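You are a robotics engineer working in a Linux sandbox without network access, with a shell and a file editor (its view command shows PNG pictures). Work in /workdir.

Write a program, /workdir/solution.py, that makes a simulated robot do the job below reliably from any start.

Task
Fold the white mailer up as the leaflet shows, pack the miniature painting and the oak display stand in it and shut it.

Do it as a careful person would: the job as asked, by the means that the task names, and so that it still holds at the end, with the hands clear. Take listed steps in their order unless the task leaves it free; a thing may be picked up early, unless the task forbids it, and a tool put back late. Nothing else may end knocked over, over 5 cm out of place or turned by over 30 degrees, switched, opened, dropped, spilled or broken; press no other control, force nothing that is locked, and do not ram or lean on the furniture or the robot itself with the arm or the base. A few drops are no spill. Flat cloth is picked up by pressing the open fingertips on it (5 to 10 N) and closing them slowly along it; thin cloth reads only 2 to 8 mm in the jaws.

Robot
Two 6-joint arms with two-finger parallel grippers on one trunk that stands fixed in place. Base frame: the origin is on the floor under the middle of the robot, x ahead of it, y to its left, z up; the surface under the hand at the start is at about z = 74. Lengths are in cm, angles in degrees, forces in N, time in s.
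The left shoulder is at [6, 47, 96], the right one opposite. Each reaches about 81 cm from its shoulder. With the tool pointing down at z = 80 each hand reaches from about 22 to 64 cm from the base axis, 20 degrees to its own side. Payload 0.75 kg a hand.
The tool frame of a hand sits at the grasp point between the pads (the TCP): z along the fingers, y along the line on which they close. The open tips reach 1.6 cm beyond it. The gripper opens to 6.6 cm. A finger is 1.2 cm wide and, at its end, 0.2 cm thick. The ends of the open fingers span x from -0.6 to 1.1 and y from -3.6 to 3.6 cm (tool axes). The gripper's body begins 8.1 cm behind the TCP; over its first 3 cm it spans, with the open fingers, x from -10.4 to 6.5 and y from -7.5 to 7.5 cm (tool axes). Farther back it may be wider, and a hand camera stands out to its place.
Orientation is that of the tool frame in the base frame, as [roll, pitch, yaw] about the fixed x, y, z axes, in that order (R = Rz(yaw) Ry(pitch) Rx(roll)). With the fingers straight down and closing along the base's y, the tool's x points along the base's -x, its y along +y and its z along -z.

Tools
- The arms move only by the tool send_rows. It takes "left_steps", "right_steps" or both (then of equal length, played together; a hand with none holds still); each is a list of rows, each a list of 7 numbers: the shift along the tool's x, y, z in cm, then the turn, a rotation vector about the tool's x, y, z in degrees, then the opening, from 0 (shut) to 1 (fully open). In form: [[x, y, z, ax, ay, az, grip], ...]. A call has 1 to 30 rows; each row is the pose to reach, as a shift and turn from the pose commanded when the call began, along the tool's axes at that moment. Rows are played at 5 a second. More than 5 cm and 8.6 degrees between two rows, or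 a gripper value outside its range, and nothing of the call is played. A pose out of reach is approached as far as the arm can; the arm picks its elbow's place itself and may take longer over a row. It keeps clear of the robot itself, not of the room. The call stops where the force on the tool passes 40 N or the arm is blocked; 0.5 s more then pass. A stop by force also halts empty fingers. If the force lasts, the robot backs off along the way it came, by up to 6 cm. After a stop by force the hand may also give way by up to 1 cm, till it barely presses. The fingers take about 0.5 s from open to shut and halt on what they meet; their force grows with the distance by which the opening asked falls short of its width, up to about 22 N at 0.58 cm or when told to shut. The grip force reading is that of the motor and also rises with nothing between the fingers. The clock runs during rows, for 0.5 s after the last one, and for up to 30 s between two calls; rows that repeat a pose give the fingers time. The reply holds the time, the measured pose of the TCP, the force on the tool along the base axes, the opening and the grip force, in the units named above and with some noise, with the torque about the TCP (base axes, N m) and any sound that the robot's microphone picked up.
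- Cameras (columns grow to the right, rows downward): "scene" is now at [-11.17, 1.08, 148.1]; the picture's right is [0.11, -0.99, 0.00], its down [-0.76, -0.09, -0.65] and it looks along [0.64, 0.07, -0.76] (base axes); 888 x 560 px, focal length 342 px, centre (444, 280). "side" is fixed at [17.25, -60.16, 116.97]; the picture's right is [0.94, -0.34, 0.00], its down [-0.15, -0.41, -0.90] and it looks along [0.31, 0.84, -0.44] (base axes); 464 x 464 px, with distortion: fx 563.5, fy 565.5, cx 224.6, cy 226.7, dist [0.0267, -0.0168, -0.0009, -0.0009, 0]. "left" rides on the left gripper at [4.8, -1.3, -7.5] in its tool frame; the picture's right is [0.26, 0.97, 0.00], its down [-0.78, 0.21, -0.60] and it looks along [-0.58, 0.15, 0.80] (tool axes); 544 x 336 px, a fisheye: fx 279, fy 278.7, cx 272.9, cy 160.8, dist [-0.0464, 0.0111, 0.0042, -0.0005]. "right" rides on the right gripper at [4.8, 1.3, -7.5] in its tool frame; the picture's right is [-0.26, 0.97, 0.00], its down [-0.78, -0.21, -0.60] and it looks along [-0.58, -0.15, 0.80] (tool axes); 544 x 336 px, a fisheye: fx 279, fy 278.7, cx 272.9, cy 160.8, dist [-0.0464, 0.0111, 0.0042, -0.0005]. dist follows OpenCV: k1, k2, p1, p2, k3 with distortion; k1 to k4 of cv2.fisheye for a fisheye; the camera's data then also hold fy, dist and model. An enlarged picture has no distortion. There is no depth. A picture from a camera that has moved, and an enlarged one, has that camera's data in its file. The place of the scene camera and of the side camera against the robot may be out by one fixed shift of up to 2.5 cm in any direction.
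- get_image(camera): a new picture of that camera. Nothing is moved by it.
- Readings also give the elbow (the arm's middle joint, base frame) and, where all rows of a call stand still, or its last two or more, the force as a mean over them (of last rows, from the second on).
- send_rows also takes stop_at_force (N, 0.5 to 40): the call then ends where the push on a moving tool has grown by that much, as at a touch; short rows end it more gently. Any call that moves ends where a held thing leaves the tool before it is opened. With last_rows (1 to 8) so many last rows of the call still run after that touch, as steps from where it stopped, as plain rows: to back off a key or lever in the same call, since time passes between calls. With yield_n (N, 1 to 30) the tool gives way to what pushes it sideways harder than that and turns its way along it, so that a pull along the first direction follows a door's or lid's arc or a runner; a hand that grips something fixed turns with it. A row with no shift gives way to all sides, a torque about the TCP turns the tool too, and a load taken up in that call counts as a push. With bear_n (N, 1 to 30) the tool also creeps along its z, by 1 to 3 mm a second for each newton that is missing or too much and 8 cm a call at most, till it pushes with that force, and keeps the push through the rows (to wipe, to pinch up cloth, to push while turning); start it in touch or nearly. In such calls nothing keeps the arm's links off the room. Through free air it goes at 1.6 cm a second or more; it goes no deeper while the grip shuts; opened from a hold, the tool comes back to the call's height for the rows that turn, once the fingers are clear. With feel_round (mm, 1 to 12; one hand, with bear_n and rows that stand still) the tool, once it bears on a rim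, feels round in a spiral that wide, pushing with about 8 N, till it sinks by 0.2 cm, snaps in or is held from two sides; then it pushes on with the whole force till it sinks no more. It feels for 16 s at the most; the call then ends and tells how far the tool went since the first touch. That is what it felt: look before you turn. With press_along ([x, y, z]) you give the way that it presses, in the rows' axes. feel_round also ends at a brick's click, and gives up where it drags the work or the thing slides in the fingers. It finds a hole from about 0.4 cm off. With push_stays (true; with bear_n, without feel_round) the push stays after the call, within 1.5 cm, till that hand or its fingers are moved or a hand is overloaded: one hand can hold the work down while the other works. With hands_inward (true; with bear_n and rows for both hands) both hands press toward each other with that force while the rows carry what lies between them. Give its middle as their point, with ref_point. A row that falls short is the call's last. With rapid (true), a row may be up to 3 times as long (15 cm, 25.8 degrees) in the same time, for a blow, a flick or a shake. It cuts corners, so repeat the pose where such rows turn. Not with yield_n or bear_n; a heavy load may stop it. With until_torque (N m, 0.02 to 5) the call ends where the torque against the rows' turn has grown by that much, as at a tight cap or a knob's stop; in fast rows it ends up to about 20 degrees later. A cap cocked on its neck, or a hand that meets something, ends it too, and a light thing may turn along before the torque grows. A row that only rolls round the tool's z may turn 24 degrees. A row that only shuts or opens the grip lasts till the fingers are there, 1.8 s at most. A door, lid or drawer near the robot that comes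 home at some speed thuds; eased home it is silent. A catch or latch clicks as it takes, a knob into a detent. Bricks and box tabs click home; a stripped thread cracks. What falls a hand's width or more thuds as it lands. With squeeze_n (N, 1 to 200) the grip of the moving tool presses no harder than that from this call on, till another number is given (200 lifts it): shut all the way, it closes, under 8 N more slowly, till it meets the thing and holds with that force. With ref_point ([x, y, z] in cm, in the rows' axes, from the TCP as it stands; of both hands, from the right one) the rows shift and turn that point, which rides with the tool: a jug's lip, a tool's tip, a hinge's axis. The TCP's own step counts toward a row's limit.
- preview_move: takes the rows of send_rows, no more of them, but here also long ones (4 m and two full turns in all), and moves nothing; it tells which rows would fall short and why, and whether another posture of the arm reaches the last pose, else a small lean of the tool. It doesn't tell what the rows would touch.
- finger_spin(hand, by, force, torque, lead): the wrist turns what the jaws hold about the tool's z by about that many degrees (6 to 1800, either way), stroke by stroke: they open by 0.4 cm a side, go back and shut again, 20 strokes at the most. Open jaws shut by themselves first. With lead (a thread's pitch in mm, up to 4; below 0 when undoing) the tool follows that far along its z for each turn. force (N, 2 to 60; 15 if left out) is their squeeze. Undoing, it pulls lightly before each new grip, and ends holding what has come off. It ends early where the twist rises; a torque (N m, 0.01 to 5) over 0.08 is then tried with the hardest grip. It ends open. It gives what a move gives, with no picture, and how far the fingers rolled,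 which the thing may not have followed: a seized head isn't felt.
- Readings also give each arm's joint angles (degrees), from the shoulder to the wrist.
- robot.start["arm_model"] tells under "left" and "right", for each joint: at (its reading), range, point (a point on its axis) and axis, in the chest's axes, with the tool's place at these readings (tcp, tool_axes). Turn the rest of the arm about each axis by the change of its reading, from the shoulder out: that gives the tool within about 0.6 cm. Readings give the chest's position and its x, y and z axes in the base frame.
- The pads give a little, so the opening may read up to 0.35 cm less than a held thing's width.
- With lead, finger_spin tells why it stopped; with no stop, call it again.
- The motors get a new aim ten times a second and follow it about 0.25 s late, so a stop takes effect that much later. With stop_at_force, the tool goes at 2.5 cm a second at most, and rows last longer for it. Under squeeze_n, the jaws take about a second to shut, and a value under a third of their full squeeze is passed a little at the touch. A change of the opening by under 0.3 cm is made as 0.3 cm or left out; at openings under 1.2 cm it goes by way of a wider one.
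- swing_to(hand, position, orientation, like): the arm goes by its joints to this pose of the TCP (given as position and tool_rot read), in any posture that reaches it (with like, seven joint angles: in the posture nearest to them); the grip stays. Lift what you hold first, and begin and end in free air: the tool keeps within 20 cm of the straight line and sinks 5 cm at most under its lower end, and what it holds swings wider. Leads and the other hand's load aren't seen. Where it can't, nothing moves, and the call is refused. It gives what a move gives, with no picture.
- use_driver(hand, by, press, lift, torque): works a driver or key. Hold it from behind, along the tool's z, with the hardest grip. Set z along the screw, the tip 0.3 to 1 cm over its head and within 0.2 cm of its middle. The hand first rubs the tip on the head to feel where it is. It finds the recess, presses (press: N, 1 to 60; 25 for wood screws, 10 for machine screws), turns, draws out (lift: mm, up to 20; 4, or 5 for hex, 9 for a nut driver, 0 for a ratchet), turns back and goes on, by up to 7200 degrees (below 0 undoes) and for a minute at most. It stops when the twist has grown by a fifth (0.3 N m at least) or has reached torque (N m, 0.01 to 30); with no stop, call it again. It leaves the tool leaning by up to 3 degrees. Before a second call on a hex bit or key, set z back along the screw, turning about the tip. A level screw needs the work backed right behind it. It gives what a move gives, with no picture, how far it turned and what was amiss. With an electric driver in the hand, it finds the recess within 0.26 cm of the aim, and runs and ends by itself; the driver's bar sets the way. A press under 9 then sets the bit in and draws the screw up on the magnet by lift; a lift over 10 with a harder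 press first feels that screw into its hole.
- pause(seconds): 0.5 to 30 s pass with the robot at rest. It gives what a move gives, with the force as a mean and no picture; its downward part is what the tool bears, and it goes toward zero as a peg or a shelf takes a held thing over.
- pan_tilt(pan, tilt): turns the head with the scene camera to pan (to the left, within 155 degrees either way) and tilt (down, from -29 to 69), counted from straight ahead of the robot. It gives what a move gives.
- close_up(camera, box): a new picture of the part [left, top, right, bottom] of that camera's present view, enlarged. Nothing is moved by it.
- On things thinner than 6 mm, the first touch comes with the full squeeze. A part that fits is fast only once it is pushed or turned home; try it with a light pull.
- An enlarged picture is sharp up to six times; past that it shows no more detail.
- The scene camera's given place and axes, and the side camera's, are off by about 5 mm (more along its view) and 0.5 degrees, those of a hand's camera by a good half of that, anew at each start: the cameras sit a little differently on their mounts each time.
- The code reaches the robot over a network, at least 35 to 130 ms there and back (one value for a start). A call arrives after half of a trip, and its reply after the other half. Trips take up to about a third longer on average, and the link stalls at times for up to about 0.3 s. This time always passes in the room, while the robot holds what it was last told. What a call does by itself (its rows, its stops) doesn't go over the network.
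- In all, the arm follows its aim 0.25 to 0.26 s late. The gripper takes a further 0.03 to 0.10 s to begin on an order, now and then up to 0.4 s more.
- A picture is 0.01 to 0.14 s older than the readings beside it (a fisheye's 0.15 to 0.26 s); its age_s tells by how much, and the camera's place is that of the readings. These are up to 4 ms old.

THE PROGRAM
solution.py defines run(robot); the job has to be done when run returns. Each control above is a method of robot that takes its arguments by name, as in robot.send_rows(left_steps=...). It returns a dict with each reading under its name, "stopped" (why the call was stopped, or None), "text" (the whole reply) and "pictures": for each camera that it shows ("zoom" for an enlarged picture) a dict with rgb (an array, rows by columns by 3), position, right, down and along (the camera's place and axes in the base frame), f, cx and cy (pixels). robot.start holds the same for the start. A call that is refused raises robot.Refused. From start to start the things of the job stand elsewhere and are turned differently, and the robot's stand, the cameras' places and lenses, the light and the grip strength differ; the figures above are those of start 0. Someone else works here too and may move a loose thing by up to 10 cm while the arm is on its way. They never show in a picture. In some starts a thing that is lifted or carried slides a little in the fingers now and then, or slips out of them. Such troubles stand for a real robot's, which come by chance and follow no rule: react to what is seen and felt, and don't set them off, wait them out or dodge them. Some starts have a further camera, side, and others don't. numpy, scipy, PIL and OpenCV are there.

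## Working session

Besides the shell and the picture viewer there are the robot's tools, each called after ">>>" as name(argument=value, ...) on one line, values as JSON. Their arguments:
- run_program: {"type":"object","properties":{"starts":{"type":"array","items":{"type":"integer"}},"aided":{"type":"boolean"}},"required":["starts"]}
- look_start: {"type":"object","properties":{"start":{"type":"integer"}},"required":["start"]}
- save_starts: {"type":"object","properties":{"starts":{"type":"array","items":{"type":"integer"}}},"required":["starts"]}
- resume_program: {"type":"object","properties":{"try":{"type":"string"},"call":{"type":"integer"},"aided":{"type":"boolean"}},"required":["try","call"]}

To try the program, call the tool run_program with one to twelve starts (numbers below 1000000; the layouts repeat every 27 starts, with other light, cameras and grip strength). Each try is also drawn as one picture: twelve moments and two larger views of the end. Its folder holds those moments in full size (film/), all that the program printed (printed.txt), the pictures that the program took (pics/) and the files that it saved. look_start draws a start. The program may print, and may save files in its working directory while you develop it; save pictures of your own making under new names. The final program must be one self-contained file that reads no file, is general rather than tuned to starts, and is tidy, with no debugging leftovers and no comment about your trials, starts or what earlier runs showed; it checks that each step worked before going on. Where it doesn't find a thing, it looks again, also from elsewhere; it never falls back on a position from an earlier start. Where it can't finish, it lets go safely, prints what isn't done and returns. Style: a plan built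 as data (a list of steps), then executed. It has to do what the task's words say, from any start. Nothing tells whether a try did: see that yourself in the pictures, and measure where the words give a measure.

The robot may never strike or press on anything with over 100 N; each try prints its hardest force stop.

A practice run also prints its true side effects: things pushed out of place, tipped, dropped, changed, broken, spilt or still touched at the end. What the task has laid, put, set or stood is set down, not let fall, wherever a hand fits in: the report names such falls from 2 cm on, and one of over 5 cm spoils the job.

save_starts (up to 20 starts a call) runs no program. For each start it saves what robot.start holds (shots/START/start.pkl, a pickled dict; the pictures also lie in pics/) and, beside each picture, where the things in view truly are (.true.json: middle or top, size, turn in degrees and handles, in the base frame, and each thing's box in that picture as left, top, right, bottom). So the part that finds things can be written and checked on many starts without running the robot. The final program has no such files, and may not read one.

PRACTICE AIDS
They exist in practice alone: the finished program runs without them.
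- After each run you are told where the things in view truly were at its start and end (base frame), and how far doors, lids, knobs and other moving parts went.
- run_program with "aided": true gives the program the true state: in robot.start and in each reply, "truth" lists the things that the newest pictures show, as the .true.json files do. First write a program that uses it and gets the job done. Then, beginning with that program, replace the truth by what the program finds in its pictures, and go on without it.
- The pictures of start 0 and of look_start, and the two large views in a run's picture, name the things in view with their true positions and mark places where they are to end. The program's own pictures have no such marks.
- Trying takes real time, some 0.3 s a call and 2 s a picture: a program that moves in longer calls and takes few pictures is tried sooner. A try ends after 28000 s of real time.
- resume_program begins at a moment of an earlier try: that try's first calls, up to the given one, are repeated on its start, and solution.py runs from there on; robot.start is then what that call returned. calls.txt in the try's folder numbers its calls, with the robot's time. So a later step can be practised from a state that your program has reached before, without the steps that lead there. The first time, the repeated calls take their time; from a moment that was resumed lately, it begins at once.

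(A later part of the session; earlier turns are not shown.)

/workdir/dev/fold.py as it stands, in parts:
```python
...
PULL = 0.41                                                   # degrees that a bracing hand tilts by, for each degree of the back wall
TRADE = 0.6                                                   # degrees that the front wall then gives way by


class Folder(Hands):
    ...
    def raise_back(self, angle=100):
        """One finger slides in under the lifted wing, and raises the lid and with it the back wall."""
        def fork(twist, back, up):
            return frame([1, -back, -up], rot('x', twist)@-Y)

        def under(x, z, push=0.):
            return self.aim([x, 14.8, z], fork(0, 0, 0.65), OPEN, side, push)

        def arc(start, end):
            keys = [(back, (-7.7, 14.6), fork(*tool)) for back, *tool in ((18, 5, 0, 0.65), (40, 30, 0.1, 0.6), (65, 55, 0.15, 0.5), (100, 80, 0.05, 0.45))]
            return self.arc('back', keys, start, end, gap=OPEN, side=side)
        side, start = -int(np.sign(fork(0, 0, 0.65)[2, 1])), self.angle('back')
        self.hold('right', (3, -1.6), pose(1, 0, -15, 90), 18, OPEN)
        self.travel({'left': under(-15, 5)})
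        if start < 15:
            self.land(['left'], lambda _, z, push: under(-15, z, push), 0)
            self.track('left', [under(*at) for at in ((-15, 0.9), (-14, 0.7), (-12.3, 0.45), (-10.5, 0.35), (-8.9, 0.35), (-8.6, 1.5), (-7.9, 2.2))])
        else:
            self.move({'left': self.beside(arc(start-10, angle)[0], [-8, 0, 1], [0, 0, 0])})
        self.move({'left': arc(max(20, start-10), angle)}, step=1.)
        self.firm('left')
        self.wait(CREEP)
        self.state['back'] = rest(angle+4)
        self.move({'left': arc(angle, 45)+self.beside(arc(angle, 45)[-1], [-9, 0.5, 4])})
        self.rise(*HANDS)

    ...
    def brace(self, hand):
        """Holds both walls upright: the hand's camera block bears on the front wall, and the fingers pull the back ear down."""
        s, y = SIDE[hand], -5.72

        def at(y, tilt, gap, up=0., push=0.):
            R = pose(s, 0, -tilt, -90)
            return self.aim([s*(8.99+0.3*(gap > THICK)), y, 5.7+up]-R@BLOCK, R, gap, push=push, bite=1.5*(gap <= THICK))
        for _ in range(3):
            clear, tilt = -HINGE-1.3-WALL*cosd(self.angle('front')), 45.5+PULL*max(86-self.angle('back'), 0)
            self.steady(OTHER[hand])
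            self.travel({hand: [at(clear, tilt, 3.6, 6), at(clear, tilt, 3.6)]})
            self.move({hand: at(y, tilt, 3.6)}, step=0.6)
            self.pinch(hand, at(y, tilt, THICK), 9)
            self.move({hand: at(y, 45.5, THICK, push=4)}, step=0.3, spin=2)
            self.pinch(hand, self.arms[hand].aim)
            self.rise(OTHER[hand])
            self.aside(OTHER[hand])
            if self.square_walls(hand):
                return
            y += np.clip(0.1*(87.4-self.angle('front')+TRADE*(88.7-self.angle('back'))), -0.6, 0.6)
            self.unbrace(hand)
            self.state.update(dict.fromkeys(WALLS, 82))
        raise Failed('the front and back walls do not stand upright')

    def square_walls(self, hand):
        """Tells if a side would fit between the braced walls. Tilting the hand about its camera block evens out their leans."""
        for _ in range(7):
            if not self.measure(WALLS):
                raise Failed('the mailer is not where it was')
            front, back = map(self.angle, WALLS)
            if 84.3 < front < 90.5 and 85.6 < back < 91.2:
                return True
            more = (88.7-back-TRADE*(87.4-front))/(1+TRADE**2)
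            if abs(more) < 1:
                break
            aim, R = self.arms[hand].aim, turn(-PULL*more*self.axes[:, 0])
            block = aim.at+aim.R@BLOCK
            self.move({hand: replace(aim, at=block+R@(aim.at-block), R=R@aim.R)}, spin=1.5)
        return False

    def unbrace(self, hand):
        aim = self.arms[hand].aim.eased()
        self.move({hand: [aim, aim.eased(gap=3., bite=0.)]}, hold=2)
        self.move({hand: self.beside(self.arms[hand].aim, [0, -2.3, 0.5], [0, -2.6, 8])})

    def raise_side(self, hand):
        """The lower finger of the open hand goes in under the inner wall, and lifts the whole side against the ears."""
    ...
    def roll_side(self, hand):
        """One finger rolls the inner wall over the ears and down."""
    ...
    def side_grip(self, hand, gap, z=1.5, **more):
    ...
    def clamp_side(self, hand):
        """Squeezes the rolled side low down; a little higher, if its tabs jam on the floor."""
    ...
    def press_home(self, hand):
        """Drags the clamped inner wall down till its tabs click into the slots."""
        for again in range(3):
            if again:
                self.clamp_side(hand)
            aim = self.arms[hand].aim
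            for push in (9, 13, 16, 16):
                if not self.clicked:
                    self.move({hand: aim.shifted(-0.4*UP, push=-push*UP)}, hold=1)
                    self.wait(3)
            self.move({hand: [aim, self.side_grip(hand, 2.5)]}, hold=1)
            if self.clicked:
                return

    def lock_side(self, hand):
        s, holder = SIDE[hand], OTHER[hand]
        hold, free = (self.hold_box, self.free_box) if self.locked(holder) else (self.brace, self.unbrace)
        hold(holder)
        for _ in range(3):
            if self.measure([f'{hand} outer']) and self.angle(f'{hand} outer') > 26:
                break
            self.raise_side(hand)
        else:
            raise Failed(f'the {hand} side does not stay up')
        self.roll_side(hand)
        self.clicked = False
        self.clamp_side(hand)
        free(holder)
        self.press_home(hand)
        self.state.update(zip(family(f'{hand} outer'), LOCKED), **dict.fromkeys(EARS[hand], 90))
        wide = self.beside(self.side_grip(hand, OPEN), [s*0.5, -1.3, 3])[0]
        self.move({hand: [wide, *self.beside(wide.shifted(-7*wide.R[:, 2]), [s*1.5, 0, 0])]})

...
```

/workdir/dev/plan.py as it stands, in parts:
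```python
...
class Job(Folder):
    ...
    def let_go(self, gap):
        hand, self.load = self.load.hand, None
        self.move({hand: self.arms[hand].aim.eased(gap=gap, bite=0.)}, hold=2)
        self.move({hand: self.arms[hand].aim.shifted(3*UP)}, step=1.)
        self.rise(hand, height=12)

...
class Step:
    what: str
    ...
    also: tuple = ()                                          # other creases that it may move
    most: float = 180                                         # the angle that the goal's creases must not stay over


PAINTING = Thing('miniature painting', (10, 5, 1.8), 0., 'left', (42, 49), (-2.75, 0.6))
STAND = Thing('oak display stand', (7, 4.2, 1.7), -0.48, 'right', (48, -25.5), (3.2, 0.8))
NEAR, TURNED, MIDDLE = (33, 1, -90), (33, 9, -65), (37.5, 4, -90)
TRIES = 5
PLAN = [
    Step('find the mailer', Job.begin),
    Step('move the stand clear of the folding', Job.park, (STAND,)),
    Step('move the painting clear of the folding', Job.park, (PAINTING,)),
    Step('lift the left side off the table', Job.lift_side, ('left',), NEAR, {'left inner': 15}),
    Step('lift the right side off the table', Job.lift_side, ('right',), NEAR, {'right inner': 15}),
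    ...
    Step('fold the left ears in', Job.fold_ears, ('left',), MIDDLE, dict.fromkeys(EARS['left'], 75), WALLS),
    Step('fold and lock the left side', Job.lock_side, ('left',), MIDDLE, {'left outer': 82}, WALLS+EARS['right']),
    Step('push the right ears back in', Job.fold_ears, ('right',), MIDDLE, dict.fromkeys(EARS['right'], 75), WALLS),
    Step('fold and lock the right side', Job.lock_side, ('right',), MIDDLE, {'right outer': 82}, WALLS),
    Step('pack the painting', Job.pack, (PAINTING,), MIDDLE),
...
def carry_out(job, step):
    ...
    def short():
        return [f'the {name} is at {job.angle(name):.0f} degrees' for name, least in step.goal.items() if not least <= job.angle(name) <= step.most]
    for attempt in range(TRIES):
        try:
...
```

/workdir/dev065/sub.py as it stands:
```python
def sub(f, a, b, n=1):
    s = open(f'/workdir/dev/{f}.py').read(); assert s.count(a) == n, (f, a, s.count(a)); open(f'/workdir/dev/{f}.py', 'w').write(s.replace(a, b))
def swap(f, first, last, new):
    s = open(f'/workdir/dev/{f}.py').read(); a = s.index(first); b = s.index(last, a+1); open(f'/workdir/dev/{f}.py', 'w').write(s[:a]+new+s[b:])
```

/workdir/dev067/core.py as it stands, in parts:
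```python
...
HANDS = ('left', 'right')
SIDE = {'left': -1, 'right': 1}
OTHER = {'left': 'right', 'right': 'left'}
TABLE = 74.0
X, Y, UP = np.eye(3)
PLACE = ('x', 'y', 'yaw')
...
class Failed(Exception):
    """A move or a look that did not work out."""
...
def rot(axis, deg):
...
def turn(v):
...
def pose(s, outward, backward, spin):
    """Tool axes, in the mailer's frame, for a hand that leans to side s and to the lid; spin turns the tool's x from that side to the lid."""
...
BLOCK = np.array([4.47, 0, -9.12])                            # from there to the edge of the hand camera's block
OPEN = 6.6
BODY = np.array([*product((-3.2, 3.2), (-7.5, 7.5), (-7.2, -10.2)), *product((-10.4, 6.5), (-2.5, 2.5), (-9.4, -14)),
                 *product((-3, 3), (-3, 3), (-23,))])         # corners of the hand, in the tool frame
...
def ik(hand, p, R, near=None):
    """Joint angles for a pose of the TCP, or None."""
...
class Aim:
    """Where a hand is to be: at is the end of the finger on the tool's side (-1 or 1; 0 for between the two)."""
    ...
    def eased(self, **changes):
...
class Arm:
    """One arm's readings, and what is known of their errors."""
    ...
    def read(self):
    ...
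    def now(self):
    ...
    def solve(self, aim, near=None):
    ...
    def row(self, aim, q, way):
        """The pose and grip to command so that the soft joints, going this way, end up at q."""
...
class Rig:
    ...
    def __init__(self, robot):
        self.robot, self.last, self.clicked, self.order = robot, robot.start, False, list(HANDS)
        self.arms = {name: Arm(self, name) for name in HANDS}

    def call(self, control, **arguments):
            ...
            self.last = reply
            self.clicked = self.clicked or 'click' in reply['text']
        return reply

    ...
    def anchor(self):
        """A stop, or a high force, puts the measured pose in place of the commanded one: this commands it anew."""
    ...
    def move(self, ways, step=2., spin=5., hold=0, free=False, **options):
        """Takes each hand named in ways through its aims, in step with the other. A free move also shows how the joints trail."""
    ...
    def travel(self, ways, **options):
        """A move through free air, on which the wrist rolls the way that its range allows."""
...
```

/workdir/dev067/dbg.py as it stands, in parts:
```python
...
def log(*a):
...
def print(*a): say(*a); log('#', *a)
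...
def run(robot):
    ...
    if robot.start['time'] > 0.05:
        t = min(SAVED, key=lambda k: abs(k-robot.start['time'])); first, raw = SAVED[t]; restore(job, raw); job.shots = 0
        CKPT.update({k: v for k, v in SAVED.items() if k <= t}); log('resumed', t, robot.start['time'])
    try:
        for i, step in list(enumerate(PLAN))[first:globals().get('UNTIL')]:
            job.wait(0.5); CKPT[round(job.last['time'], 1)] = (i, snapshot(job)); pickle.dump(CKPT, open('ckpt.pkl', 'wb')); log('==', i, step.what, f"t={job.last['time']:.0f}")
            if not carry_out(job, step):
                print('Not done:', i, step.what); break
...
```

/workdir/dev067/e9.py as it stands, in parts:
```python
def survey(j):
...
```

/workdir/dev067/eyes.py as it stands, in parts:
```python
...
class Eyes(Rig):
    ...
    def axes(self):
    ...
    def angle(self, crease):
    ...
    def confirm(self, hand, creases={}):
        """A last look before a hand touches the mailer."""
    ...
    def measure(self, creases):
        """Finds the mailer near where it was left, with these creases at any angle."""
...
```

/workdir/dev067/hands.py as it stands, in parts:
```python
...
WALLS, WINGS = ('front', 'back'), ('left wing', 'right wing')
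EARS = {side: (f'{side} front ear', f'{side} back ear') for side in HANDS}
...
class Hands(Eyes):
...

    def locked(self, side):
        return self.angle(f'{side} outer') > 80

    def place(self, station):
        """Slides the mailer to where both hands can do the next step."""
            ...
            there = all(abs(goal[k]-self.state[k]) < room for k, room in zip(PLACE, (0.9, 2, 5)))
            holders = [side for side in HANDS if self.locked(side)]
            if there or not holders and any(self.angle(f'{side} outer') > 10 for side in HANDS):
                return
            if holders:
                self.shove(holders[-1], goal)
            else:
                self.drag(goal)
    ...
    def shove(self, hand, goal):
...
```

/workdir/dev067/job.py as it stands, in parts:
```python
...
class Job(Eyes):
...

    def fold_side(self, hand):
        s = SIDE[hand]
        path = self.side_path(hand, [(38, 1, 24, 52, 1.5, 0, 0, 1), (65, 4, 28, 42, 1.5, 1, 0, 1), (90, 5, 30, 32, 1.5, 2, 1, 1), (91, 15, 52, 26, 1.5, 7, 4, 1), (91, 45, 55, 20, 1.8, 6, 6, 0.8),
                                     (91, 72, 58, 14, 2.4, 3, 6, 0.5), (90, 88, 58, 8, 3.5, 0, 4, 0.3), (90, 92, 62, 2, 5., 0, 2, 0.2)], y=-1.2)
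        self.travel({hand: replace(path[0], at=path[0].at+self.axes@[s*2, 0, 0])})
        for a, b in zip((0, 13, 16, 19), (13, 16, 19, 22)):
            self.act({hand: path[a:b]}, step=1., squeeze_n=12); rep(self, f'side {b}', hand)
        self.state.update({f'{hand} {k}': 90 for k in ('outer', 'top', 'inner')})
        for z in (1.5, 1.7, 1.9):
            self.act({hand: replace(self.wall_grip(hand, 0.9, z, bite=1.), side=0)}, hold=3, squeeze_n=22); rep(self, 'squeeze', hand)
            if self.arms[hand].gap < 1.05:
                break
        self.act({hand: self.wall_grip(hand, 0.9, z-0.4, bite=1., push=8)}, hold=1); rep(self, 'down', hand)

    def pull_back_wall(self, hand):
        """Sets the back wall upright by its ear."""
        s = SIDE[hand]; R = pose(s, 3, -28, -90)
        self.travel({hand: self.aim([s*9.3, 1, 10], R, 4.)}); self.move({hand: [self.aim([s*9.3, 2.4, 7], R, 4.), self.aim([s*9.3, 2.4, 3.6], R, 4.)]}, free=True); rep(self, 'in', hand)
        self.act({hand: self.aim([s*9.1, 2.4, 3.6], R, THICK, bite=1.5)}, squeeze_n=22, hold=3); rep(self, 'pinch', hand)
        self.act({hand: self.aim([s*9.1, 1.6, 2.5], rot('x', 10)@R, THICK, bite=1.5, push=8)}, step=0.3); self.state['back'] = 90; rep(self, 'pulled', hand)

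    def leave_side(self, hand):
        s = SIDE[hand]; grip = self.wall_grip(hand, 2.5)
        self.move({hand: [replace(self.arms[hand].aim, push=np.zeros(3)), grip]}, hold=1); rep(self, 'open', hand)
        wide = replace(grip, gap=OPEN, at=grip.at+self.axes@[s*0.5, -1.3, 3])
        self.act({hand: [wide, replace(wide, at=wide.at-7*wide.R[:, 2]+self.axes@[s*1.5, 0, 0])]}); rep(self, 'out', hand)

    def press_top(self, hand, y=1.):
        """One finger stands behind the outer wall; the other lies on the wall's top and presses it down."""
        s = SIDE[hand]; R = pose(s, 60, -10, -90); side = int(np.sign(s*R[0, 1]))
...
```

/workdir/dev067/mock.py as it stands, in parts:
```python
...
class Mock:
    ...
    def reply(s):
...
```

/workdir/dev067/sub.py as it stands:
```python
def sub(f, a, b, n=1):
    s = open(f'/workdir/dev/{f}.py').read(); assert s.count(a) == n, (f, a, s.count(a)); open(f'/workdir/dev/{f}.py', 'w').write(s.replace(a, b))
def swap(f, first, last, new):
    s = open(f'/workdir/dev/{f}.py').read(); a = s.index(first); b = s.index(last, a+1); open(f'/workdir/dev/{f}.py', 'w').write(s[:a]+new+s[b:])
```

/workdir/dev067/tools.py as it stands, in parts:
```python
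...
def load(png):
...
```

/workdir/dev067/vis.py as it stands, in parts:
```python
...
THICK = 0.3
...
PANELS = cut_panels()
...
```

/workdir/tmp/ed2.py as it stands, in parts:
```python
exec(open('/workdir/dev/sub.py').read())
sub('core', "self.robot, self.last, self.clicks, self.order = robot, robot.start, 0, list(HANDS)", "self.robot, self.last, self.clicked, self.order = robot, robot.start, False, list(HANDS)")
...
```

```bash
cd /workdir && cat dev/mock.py | head -90
```

```text
"""mock.py starts [first step [last]]: runs the final build on an ideal arm; prints reach, joint margins and clearances per step."""
import sys, pickle, json, numpy as np
from scipy.spatial import cKDTree
G = {'__name__': 'sol'}; exec(''.join(open(f'/workdir/dev/{n}.py').read() for n in ('core', 'vis', 'eyes', 'hands', 'fold', 'plan')), G); globals().update({k: v for k, v in G.items() if not k.startswith('__')})
def boxpts(x, y, b, d=1.0):
    g = np.stack(np.meshgrid(*[np.linspace(u, v, max(2, int(abs(v-u)/d)+1)) for u, v in (x, y, b)]), -1).reshape(-1, 3); g[:, 2] = 1.62-g[:, 2]; return g
BODYPTS = {h: dict(rail=boxpts((-3.2, 3.2), (-7.5, 7.5), (8.8, 11.8), 1.5), d405=boxpts((-10.4, -3), (-2.5, 2.5), (11, 15.5), 1.5),
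    cam=boxpts((3, 6.5), (-3, .5) if h == 'left' else (-.5, 3), (9, 11), 1.5), wrist=boxpts((-2.8, 2.8), (-2.8, 2.8), (11.8, 24), 2)) for h in HANDS}
class Mock:
    class Refused(Exception): pass
    def __init__(s, st):
        s.start = st; s.t = 0; s.pose = {h: (np.array(st[h+'_position']), Rot.from_euler('xyz', st[h+'_tool_rot'], degrees=True).as_matrix()) for h in HANDS}; s.gap = dict.fromkeys(HANDS, 6.6)
        s.q = {h: np.delete(np.array(st[h+'_joint angles'], float), 2) for h in HANDS}; s.worst = {}; s.job = None; s.on = True
    def reply(s):
        r = dict(time=s.t, stopped=None, text='click', pictures={'scene': {}})
        for h in HANDS:
            r.update({h+'_position': s.pose[h][0], h+'_tool_rot': Rot.from_matrix(s.pose[h][1]).as_euler('xyz', degrees=True), h+'_finger_gap': s.gap[h], h+'_joint angles': np.insert(s.q[h], 2, 0), h+'_contact_force': [0, 0, 0], h+'_gripper_force': 5})
        return r
    def note(s, key, v, what=''):
        if v < s.worst.get(key, (1e9,))[0]:
            f = sys._getframe(); 
            while f.f_code.co_filename != '<string>' or f.f_code.co_name in ('call', 'send', 'move', 'travel', 'swing', 'swing_joints'): f = f.f_back
            s.worst[key] = (v, f'{what}@{f.f_code.co_name}:{f.f_lineno-f.f_code.co_firstlineno}')
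    def check(s):
        pts = {h: {k: v@s.pose[h][1].T+s.pose[h][0] for k, v in BODYPTS[h].items()} for h in HANDS}
        for h in HANDS:
            j = chain(h, s.q[h])[2]; line = np.concatenate([np.linspace(j[1], j[2], 8), np.linspace(j[2], j[3], 10)])
            pts[h]['arm'] = (line[:, None]+3.5*np.array([[1, 0, 0], [-1, 0, 0], [0, 1, 0], [0, -1, 0], [0, 0, 1], [0, 0, -1]])).reshape(-1, 3)[18:]
            q = s.q[h]; m = np.minimum(q-LOW, HIGH-q); s.note(h[0]+' limit', m.min(), f'j{m.argmin()}'); s.note(h[0]+' q4', abs(q[4]))
            s.note(h[0]+' stretch', 60.6-np.linalg.norm(j[3]-SHOULDER[h]))
            for k, P in pts[h].items():
                s.note(h[0]+' table', P[:, 2].min()-74, k)
                s.note(h[0]+' plate', np.hypot(np.maximum(P[:, 0]-17, 0), np.maximum(P[:, 2]-83.3, 0)).min(), k)
                s.note(h[0]+' counter', np.hypot(np.maximum(P[:, 1]+38, 0), np.maximum(P[:, 2]-91, 0)).min(), k)
                s.note(h[0]+' leaflet', np.hypot(np.maximum(62-P[:, 0], 0), np.maximum(np.abs(P[:, 1]-11)-21, 0)).min(), k)
        A, B = (np.concatenate(list(pts[h].values())) for h in HANDS); s.note('hands', cKDTree(A).query(B)[0].min())
    def send_rows(s, left_steps=None, right_steps=None, **o):
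        st = {h: (r, *s.pose[h]) for h, r in (('left', left_steps), ('right', right_steps)) if r}
        n = len(next(iter(st.values()))[0])
        for i in range(n):
            for h, (r, p, R) in st.items():
                s.pose[h] = (p+R@r[i][:3], R@turn(r[i][3:6])); s.q[h] = ik(h, *s.pose[h], s.q[h]); s.gap[h] = NOTED[h][-1].gap
            if s.on and (i % 2 or i == n-1): s.check()
        s.t += n*0.2+0.5; return s.reply()
    def swing_to(s, hand, position, orientation, like):
        q0, q1 = s.q[hand], ik(hand, np.array(position), Rot.from_euler('xyz', orientation, degrees=True).as_matrix(), np.delete(np.array(like), 2))
        for f in np.linspace(0.1, 1, 10):
            s.q[hand] = q0+f*(q1-q0); s.pose[hand] = chain(hand, s.q[hand])[:2]
            if s.on: s.check()
        s.t += 2; return s.reply()
    def get_image(s, camera): return s.reply()
    def pan_tilt(s, **k): return s.reply()
    def pause(s, seconds): s.t += seconds; return s.reply()
G['SAG'][:] = 0; G['LAG'][:] = 0; G['STIFF'][:] = 1e9
NOTED = {}; _rows = Arm.rows
def rows(self, aims): NOTED[self.name] = aims; return _rows(self, aims)
Arm.rows = rows
for k in ('look', 'measure', 'find_mount', 'touched', 'picture', 'confirm'): setattr(Job, k, lambda *a, **k: True)
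Job.slide = lambda *a: 0
_br = Job.brace
def brace(j, h):
    j.state.update(front=88, back=88); _br(j, h)
Job.brace = brace
def search_mailer(j, camera): j.state = dict(WORLD['white mailer'])
def spot(j, thing, camera, near=None): return dict(WORLD[thing.name])
_let = Job.let_go
def let_go(j, gap):
    a = j.arms[j.load.hand].aim; WORLD[j.load.name] = dict(x=a.at[0], y=a.at[1], yaw=np.degrees(np.arctan2(-a.R[0, 1], a.R[1, 1]))); _let(j, gap)
Job.search_mailer, Job.spot, Job.let_go = search_mailer, spot, let_go
LIM = {'limit': 6, 'q4': 12, 'stretch': 2.5, 'table': 1.2, 'plate': 2.5, 'counter': 2, 'leaflet': 2, 'hands': 2.5}
first, last = (int(sys.argv[2]) if len(sys.argv) > 2 else 0), (int(sys.argv[3]) if len(sys.argv) > 3 else 99)
for n in (sys.argv[1].split(',') if sys.argv[1] != 'all' else [k for k in range(27) if k != 14]):
    st = pickle.load(open(f'/workdir/shots/{n}/start.pkl', 'rb')); truth = json.load(open(f'/workdir/shots/{n}/pics/000_scene.true.json'))
    if isinstance(truth, dict): truth = next(v for v in truth.values() if isinstance(v, list))
    WORLD = {t['name']: dict(x=t['centre'][0], y=t['centre'][1], yaw=t['yaw']) for t in truth if 'centre' in t and 'yaw' in t}
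    if not all(k in WORLD for k in ('white mailer', 'miniature painting', 'oak display stand')): print(n, 'hidden'); continue
    m = Mock(st); j = m.job = Job(m)
    for i, step in enumerate(PLAN[:last+1]):
        m.on = i >= first; m.worst = {}; ok = carry_out(j, step)
        notes = '; '.join(f'{k} {v:.1f} {w}' for k, (v, w) in m.worst.items() if v < LIM[k.split()[-1]])
        if notes or not ok: print(f'start {n} step {i} t={m.t:.0f}:', notes)
        if not ok: break
    print(f'start {n} total {m.t:.0f}') if last == 99 else None
```

```bash
cd /workdir && cat > tmp/t6.py <<'E'
import pickle,sys,numpy as np,glob
G={'__name__':'sol'}; exec(''.join(open(f'/workdir/dev/{n}.py').read() for n in ('core','vis','eyes','hands','fold','plan')),G); globals().update({k:v for k,v in G.items() if not k.startswith('__')})
np.set_printoptions(precision=1,suppress=True,linewidth=200)
for d in sorted(glob.glob('runs/06[78]_*')):
    ck=pickle.load(open(d+'/ckpt.pkl','rb'))
    raw=[v[1] for v in ck.values() if v[0]==10][0]
    own,scene,arms=pickle.loads(raw)
    st=pickle.loads([v[1] for v in ck.values() if v[0]==9][0])[0]['state']
    a=Arm.__new__(Arm); a.name='right'; a.offset=arms['right']['offset']; a.trail=arms['right']['trail']
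    B=rot('z',st['yaw']); o=np.array([st['x'],st['y'],TABLE])
    out=[]
    for lean in (-15,-9):
        aim=Aim(o+B@[3,-1.6,0.3],B@pose(1,0,lean,90),OPEN,0,-18*UP)
        q=a.solve(aim); p,R,_=a.row(aim,q,0); qq=ik('right',p,R)
        body=p+BODY@R.T; c=np.hypot(np.maximum(body[:,0]-17,0),np.maximum(body[:,2]-83.3,0))
        out.append(f'{c.min():.1f} {body[c.argmin()]} q{qq}')
    print(d[5:],np.array([st[k] for k in PLACE]),*out)
E
python3 tmp/t6.py
```

```text
067_start119 [ 33.4   8.9 -64. ] 3.3 [20.3  0.8 81.2] q[  65.    55.4   64.    -8.1   53.1 -136.2] 4.1 [21.1  1.3 82.6] q[  63.6   58.7   56.    -2.5   61.6 -141.4]
067_start120 [ 34.    8.2 -66. ] 3.4 [20.   0.1 84.9] q[  64.8   55.7   64.4  -11.3   52.6 -134.5] 4.8 [21.8  0.8 81.7] q[  63.3   58.9   56.8   -5.5   60.9 -139.9]
067_start152 [ 33.9   8.1 -68.1] 2.4 [19.2  0.9 84.3] q[  65.9   55.4   65.4  -13.9   51.1 -129. ] 4.1 [21.1  1.5 81.2] q[  64.3   58.4   58.2   -7.9   59.  -134.6]
067_start153 [ 33.5   9.  -65.7] 3.1 [19.3  2.  85.3] q[  65.4   56.6   62.1   -8.6   52.9 -130.4] 4.0 [21.   2.8 82.2] q[  63.9   59.9   54.3   -2.9   61.2 -135.7]
067_start181 [ 33.8   8.  -66.6] 1.4 [18.1  0.4 84.2] q[  67.8   55.5   65.1  -16.7   51.6 -132. ] 3.1 [20.1  1.1 81. ] q[  66.2   58.5   57.8  -10.7   59.7 -137.6]
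067_start182 [ 33.2   8.7 -65.5] 3.1 [20.1  1.4 80.9] q[  65.1   55.8   63.7   -9.2   54.9 -130.7] 3.9 [20.9  1.8 82.4] q[  63.6   59.    56.1   -3.4   63.1 -136.1]
067_start27 [ 33.8   7.9 -67.1] 3.2 [20.2  1.8 81. ] q[  65.1   54.6   65.6   -9.5   51.1 -128.7] 4.1 [21.1  2.2 82.4] q[  63.5   57.6   58.4   -3.5   59.1 -134.3]
067_start30 [ 33.2   8.9 -64.6] 2.4 [18.7  1.  84.9] q[  66.5   55.9   63.7  -11.3   52.2 -133.5] 3.5 [20.5  1.8 81.8] q[  65.    59.2   55.9   -5.6   60.6 -138.9]
067_start58 [ 33.9   7.8 -68.2] 2.9 [19.3  1.5 85. ] q[  65.1   55.    65.6  -11.5   52.3 -125.8] 4.1 [21.1  2.1 81.8] q[  63.6   58.    58.5   -5.4   60.1 -131.5]
067_start59 [ 33.4   8.4 -65.5] 1.9 [18.6  0.1 84.4] q[  66.8   55.4   65.4  -13.8   51.1 -134.3] 3.5 [20.5  0.9 81.2] q[  65.3   58.6   57.9   -8.    59.3 -139.8]
067_start87 [ 33.5   8.7 -66.1] 2.2 [18.9  1.5 84.4] q[  66.4   56.7   62.7  -14.2   54.  -128.4] 3.8 [20.8  2.1 81.2] q[  64.9   59.9   55.1   -8.4   62.2 -133.8]
067_start88 [ 33.7   8.1 -67.7] 1.4 [18.   1.  84.3] q[  67.9   55.7   64.4  -15.3   49.7 -132.6] 3.1 [20.1  1.8 81.1] q[  66.4   58.7   57.1   -9.3   57.6 -138.3]
068_start152 [ 33.5   8.8 -64.5] 2.4 [19.2  0.7 84.4] q[  66.1   56.1   64.   -13.1   51.2 -132.9] 4.1 [21.1  1.5 81.2] q[  64.7   59.5   56.1   -7.4   59.7 -138.2]
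068_start181 [ 33.1   8.8 -65.1] 1.0 [17.6  0.9 84.1] q[  68.5   56.3   63.5  -16.2   52.4 -133.1] 2.6 [19.6  1.6 81. ] q[  67.    59.5   55.8  -10.4   60.7 -138.5]
068_start200 [ 33.2   8.9 -64.9] 3.0 [20.   1.2 81. ] q[  65.5   55.6   63.7   -8.9   52.9 -134.4] 3.8 [20.8  1.7 82.4] q[  64.1   58.9   55.9   -3.2   61.3 -139.8]
068_start213 [ 33.6   8.3 -66.9] 3.1 [19.5  0.7 85.2] q[  65.    55.1   65.3  -10.9   53.6 -130.1] 4.2 [21.2  1.3 82.1] q[  63.5   58.2   57.9   -5.    61.6 -135.6]
068_start241 [ 33.1   9.2 -64.9] 2.4 [18.8  0.9 84.8] q[  66.5   56.7   62.2  -12.1   54.  -134.3] 3.6 [20.6  1.6 81.7] q[  65.1   60.1   54.3   -6.4   62.5 -139.6]
068_start27 [ 33.7   8.4 -67.9] 2.9 [19.9  2.6 80.9] q[  65.6   55.8   63.4   -9.4   52.4 -127.6] 3.8 [20.8  2.9 82.3] q[  64.    58.8   56.1   -3.5   60.3 -133.2]
068_start274 [ 33.9   8.6 -67.6] 2.9 [19.4  2.  85. ] q[  65.3   56.4   63.   -11.1   53.9 -126.7] 4.2 [21.2  2.6 81.8] q[  63.8   59.5   55.4   -5.2   62.  -132.1]
068_start305 [ 33.9   8.2 -69.3] 1.9 [18.2  2.2 84.7] q[  67.    56.2   63.3  -12.7   52.3 -126.8] 3.1 [20.1  2.9 81.6] q[  65.4   59.1   56.1   -6.7   59.9 -132.5]
068_start58 [ 33.8   7.8 -69.4] 2.8 [19.1  1.8 85.2] q[  65.4   54.8   65.8  -11.6   52.8 -124.3] 3.9 [20.9  2.3 82. ] q[  63.8   57.6   58.8   -5.5   60.4 -130. ]
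068_start59 [ 33.4   8.4 -66.4] 1.7 [18.4  0.4 84.3] q[  67.    55.5   65.3  -14.1   51.4 -133.1] 3.3 [20.3  1.1 81.2] q[  65.5   58.6   57.8   -8.2   59.5 -138.6]
068_start8 [ 33.3   8.8 -64.9] 1.8 [18.   1.6 84.8] q[  67.3   56.1   63.4  -11.5   51.4 -131.8] 2.8 [19.8  2.4 81.6] q[  65.9   59.3   55.7   -5.8   59.8 -137.3]
068_start88 [ 33.3   8.9 -65.5] 1.3 [17.8  1.2 84.3] q[  68.4   56.4   62.9  -14.7   50.2 -134.6] 2.8 [19.8  2.1 81.1] q[  66.9   59.6   55.1   -8.9   58.5 -140.1]
```

```bash
cd /workdir && python3 - <<'E'
exec(open('dev/sub.py').read())
sub('core','''        self.robot, self.last, self.clicked, self.order = robot, robot.start, False, list(HANDS)
''','''        self.robot, self.last, self.order = robot, robot.start, list(HANDS)
        self.locking, self.locked = None, set()                       # the side that is being locked, and those whose tabs have clicked
''')
sub('core','''            self.clicked = self.clicked or 'click' in reply['text']
''','''        if self.locking and 'click' in reply['text']:
            self.locked.add(self.locking)
''')
sub('hands','''    def locked(self, side):
        return self.angle(f'{side} outer') > 80

''','')
sub('hands','''            holders = [side for side in HANDS if self.locked(side)]
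            if there or not holders and any(self.angle(f'{side} outer') > 10 for side in HANDS):
                return
            if holders:
                self.shove(holders[-1], goal)
''','''            if there or not self.locked and any(self.angle(f'{side} outer') > 10 for side in HANDS):
                return
            if self.locked:
                self.shove(max(self.locked), goal)
''')
sub('fold','''TRADE = 0.6                                                   # degrees that the front wall then gives way by
''','''TRADE = 0.6                                                   # degrees that the front wall then gives way by
BRACED = np.array([87, 87.7])                                 # the angles of the front and back walls between which a side fits best
''')
sub('fold','''            y += np.clip(0.1*(87.4-self.angle('front')+TRADE*(88.7-self.angle('back'))), -0.6, 0.6)
''','''            y += np.clip(0.1*(BRACED-[*map(self.angle, WALLS)])@[1, TRADE], -0.6, 0.6)
''')
swap('fold','    def square_walls(self, hand):','    def unbrace','''    def square_walls(self, hand):
        """Tells if a side would fit between the braced walls. Tilting the hand about its camera block evens out their leans."""
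        arm = self.arms[hand]
        for _ in range(7):
            if not self.measure((*WALLS, f'{OTHER[hand]} outer')):
                raise Failed('the mailer is not where it was')
            short = BRACED-[*map(self.angle, WALLS)]
            if np.all(np.abs(short) < (2.6, 2.2)):
                self.move({hand: replace(arm.now(), gap=THICK, bite=1.5)})      # told to stay where it is, the arm does not creep on
                return True
            more = short@[-TRADE, 1]/(1+TRADE**2)
            if abs(more) < 0.8:
                break
            block, R = arm.aim.at+arm.aim.R@BLOCK, turn(-PULL*more*self.axes[:, 0])
            self.move({hand: replace(arm.aim, at=block+R@(arm.aim.at-block), R=R@arm.aim.R)}, spin=1.5)
        return False

''')
sub('fold','''                if not self.clicked:
''','''                if hand not in self.locked:
''')
sub('fold','''            if self.clicked:
                return
''','''            if hand in self.locked:
                return
''')
swap('fold','    def lock_side(self, hand):','        self.state.update(zip(family','''    def fold_side(self, hand):
        """Raises a side, rolls it in and clamps it, while the other hand keeps the front and back walls upright."""
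        holder = OTHER[hand]
        hold, free = (self.hold_box, self.free_box) if holder in self.locked else (self.brace, self.unbrace)
        hold(holder)
        for _ in range(3):
            if self.measure([f'{hand} outer']) and self.angle(f'{hand} outer') > 26:
                break
            self.raise_side(hand)
        else:
            raise Failed(f'the {hand} side does not stay up')
        if holder not in self.locked and not self.square_walls(holder):
            raise Failed('the front and back walls do not stay upright')
        self.roll_side(hand)
        self.clamp_side(hand)
        free(holder)

    def lock_side(self, hand):
        s, self.locking = SIDE[hand], hand
        self.locked.discard(hand)
        if self.angle(f'{hand} outer') < 80:
            self.fold_side(hand)
        else:
            self.travel({hand: self.side_grip(hand, 3.5, 10)})
            self.confirm(hand)
            self.move({hand: self.side_grip(hand, 3.5)}, free=True)
            self.clamp_side(hand)
        self.press_home(hand)
''')
sub('fold',"pose(1, 0, -15, 90), 18, OPEN)","pose(1, 0, -13, 90), 16, OPEN)")
sub('plan',"(33, 9, -65)","(33.3, 9, -65)")
sub('plan','''        self.move({hand: self.arms[hand].aim.eased(gap=gap, bite=0.)}, hold=2)
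''','''        self.move({hand: replace(self.arms[hand].now(), gap=gap)}, hold=2)
''')
sub('plan','''    most: float = 180                                         # the angle that the goal's creases must not stay over
''','''    most: float = 180                                         # the angle that the goal's creases must not stay over
    tabs: tuple = ()                                          # the side whose tabs have to be heard to click
''')
sub('plan',"WALLS+EARS['right']),","WALLS+EARS['right'], tabs=('left',)),")
sub('plan',"{'right outer': 82}, WALLS),","{'right outer': 82}, WALLS, tabs=('right',)),")
sub('plan','''        return [f'the {name} is at {job.angle(name):.0f} degrees' for name, least in step.goal.items() if not least <= job.angle(name) <= step.most]
''','''        return ([f'the {name} is at {job.angle(name):.0f} degrees' for name, least in step.goal.items() if not least <= job.angle(name) <= step.most]
                + [f'the {side} tabs have not clicked' for side in step.tabs if side not in job.locked])
''')
sub('dbg','''log('resumed', t, robot.start['time'])
''','''log('resumed', t, robot.start['time'])
        if abs(t-robot.start['time']) > 5:
            for a in job.arms.values(): a.aim = a.now(); a.command = (*a.read(), a.gap/OPEN)
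            job.anchor(); job.survey([n for n in PANELS if n in (*PLAN[first].also, *PLAN[first].goal)])
''')
sub('dbg',"t = min(SAVED, key=lambda k: abs(k-robot.start['time']))","t = max(k for k in SAVED if k < robot.start['time']+3)")
E
grep -n 'clicked\|locked' dev/{core,eyes,hands,fold,plan,dbg}.py; sh dev/mk.sh dev 'UNTIL=17' 068_start241; timeout 550 python3 dev/mock.py 4 3 24 | tail -20; awk '$2>886 && $2<897' runs/068_start241/calls.txt | cut -c1-120
```

```text
dev/core.py:239:        self.locking, self.locked = None, set()                       # the side that is being locked, and those whose tabs have clicked
dev/core.py:250:            self.locked.add(self.locking)
dev/hands.py:160:            if there or not self.locked and any(self.angle(f'{side} outer') > 10 for side in HANDS):
dev/hands.py:162:            if self.locked:
dev/hands.py:163:                self.shove(max(self.locked), goal)
dev/fold.py:288:                if hand not in self.locked:
dev/fold.py:292:            if hand in self.locked:
dev/fold.py:298:        hold, free = (self.hold_box, self.free_box) if holder in self.locked else (self.brace, self.unbrace)
dev/fold.py:306:        if holder not in self.locked and not self.square_walls(holder):
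dev/fold.py:314:        self.locked.discard(hand)
dev/plan.py:210:                + [f'the {side} tabs have not clicked' for side in step.tabs if side not in job.locked])
068_start241 0@1; 1@45; 2@68; 3@91; 4@134; 5@153; 6@184; 7@203; 8@236; 9@264; 10@289; 11@324; 12@345; 13@369; 14@393; 15@589; 16@590
start 4 step 6 t=230: l plate 2.2 rail@straddle:18
start 4 step 7 t=289: l plate 2.2 rail@straddle:18
start 4 step 8 t=330: l table 1.0 rail@fold_front:9; l plate 1.5 rail@fold_front:7
start 4 step 10 t=458: l plate 2.2 rail@drag:20; l leaflet 0.0 rail@fold_back:7
start 4 step 14 t=717: hands 1.9 @rise:2
start 4 step 16 t=769: hands 2.3 @roll_side:11
start 4 step 20 t=935: r q4 0.1 @bend_wing:8
start 4 step 21 t=989: l q4 3.4 @bend_wing:8
466 886.1 s send_rows
467 886.1 s close_up
468 888.7 s swing_to
469 889.4 s swing_to
470 889.5 s close_up
471 892.2 s swing_to
472 893.0 s swing_to
```

```bash
cd /workdir; sh dev/mk.sh dev 'UNTIL=17' 068_start241 >/dev/null
```

```text
(no output)
```

>>> resume_program(try="068_start241", call=467, aided=true)

```text
start 241: the program ran to its end; ended at 1835 s after 556 calls; force stops 0; side effects: none; picture: runs/069_start241/film.png
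truly, at the start (base frame, cm): white mailer middle [37.2, 8.6, 74.1], turned -58.0 degrees; miniature painting middle [35.9, 40.5, 74.9], turned -13.0 degrees; white mailer inside top [37.5, 8.8, 74.3], turned -58.0 degrees; oak display stand middle [31.2, -18.1, 74.8], turned 98.0 degrees; white mailer front wall middle [29.9, 4.0, 74.1], turned to 0.0 degrees (shut 90.0, open 0.0); white mailer right front ear middle [36.1, -5.7, 74.1], turned to -0.0 degrees (shut 90.0, open 0.0); white mailer left back ear middle [38.2, 22.8, 74.1], turned to 0.0 degrees (shut 90.0, open 0.0); white mailer right outer wall middle [43.7, -1.9, 74.1], turned to -0.0 degrees (shut 90.0, open 0.0); white mailer left lid wing middle [46.2, 26.4, 74.1], turned to 0.0 degrees (shut 90.0, open 0.0); white mailer left inner wall middle [27.2, 24.5, 74.1], turned to 0.0 degrees (shut 90.0, open 0.0); white mailer left wall top middle [28.9, 21.8, 74.1], turned to 0.0 degrees (shut 90.0, open 0.0); white mailer left front ear middle [23.9, 13.8, 74.1], turned to -0.0 degrees (shut 90.0, open 0.0); white mailer left outer wall middle [30.6, 19.0, 74.1], turned to -0.0 degrees (shut 90.0, open 0.0); white mailer right wall top middle [45.4, -4.7, 74.1], turned to 0.0 degrees (shut 90.0, open 0.0); white mailer right inner wall middle [47.1, -7.4, 74.1], turned to 0.0 degrees (shut 90.0, open 0.0); white mailer back wall middle [44.5, 13.1, 74.1], turned to -0.0 degrees (shut 90.0, open 0.0)
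truly, at the end (base frame, cm): white mailer middle [40.1, 7.3, 74.1], turned -88.0 degrees; miniature painting middle [42.1, 48.9, 74.9], turned -2.0 degrees; white mailer inside top [40.5, 7.3, 74.3], turned -88.0 degrees; oak display stand middle [47.8, -25.7, 74.8], turned 180.0 degrees; white mailer left wall top middle [39.8, 20.3, 79.2], turned to 39.9 degrees (shut 90.0, open 0.0); white mailer left lid wing middle [47.6, 17.9, 85.4], turned to -2.2 degrees (shut 90.0, open 0.0); white mailer left inner wall middle [39.8, 17.5, 80.3], turned to 70.9 degrees (shut 90.0, open 0.0); white mailer left outer wall middle [39.8, 18.5, 76.5], turned to 51.9 degrees (shut 90.0, open 0.0); white mailer left front ear middle [36.3, 16.5, 77.2], turned to 84.3 degrees (shut 90.0, open 0.0); white mailer left back ear middle [43.6, 16.8, 77.4], turned to 81.6 degrees (shut 90.0, open 0.0); white mailer right inner wall middle [40.6, -11.3, 75.3], turned to 22.8 degrees (shut 90.0, open 0.0); white mailer tuck flap middle [49.2, 7.6, 93.3], turned to 0.1 degrees (shut 90.0, open 0.0); white mailer lid middle [47.8, 7.5, 85.4], turned to -0.0 degrees (shut 90.0, open 0.0); white mailer right wall top middle [40.5, -8.3, 74.2], turned to -0.0 degrees (shut 90.0, open 0.0); white mailer right lid wing middle [48.0, -2.8, 85.5], turned to 0.1 degrees (shut 90.0, open 0.0); white mailer front wall middle [34.1, 7.1, 77.1], turned to 83.1 degrees (shut 90.0, open 0.0)
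truly, parts that move: white mailer front wall turns from 90 (shut) to 0 (open) degrees: 0 at the start, 0 to 139.2 on the way, 83.1 at the end; white mailer right front ear turns from 90 (shut) to 0 (open) degrees: -0 at the start, -6.4 to 146.3 on the way, 86.7 at the end; white mailer left back ear turns from 90 (shut) to 0 (open) degrees: 0 at the start, -4.4 to 137.1 on the way, 81.6 at the end; white mailer right outer wall turns from 90 (shut) to 0 (open) degrees: -0 at the start, -0.1 to 0.9 on the way, 0.1 at the end; white mailer left lid wing turns from 90 (shut) to 0 (open) degrees: 0 at the start, -22.8 to 39.6 on the way, -2.2 at the end; white mailer left inner wall turns from 90 (shut) to 0 (open) degrees: 0 at the start, 0 to 118.2 on the way, 70.9 at the end; white mailer left wall top turns from 90 (shut) to 0 (open) degrees: 0 at the start, -0.2 to 73.2 on the way, 39.9 at the end; white mailer left front ear turns from 90 (shut) to 0 (open) degrees: -0 at the start, -6.4 to 141.4 on the way, 84.3 at the end
Try 1 to fold and lock the left side: the left outer is at 54 degrees, the left tabs have not clicked
Try 2 to fold and lock the left side: the left outer is at 54 degrees, the left tabs have not clicked
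Try 3 to fold and lock the left side: the left outer is at 54 degrees, the left tabs have not clicked
Try 4 to fold and lock the left side: the left outer is at 54 degrees, the left tabs have not clicked
Try 5 to fold and lock the left side: the left outer is at 54 degrees, the left tabs have not clicked
Not done: 14 fold and lock the left side
```

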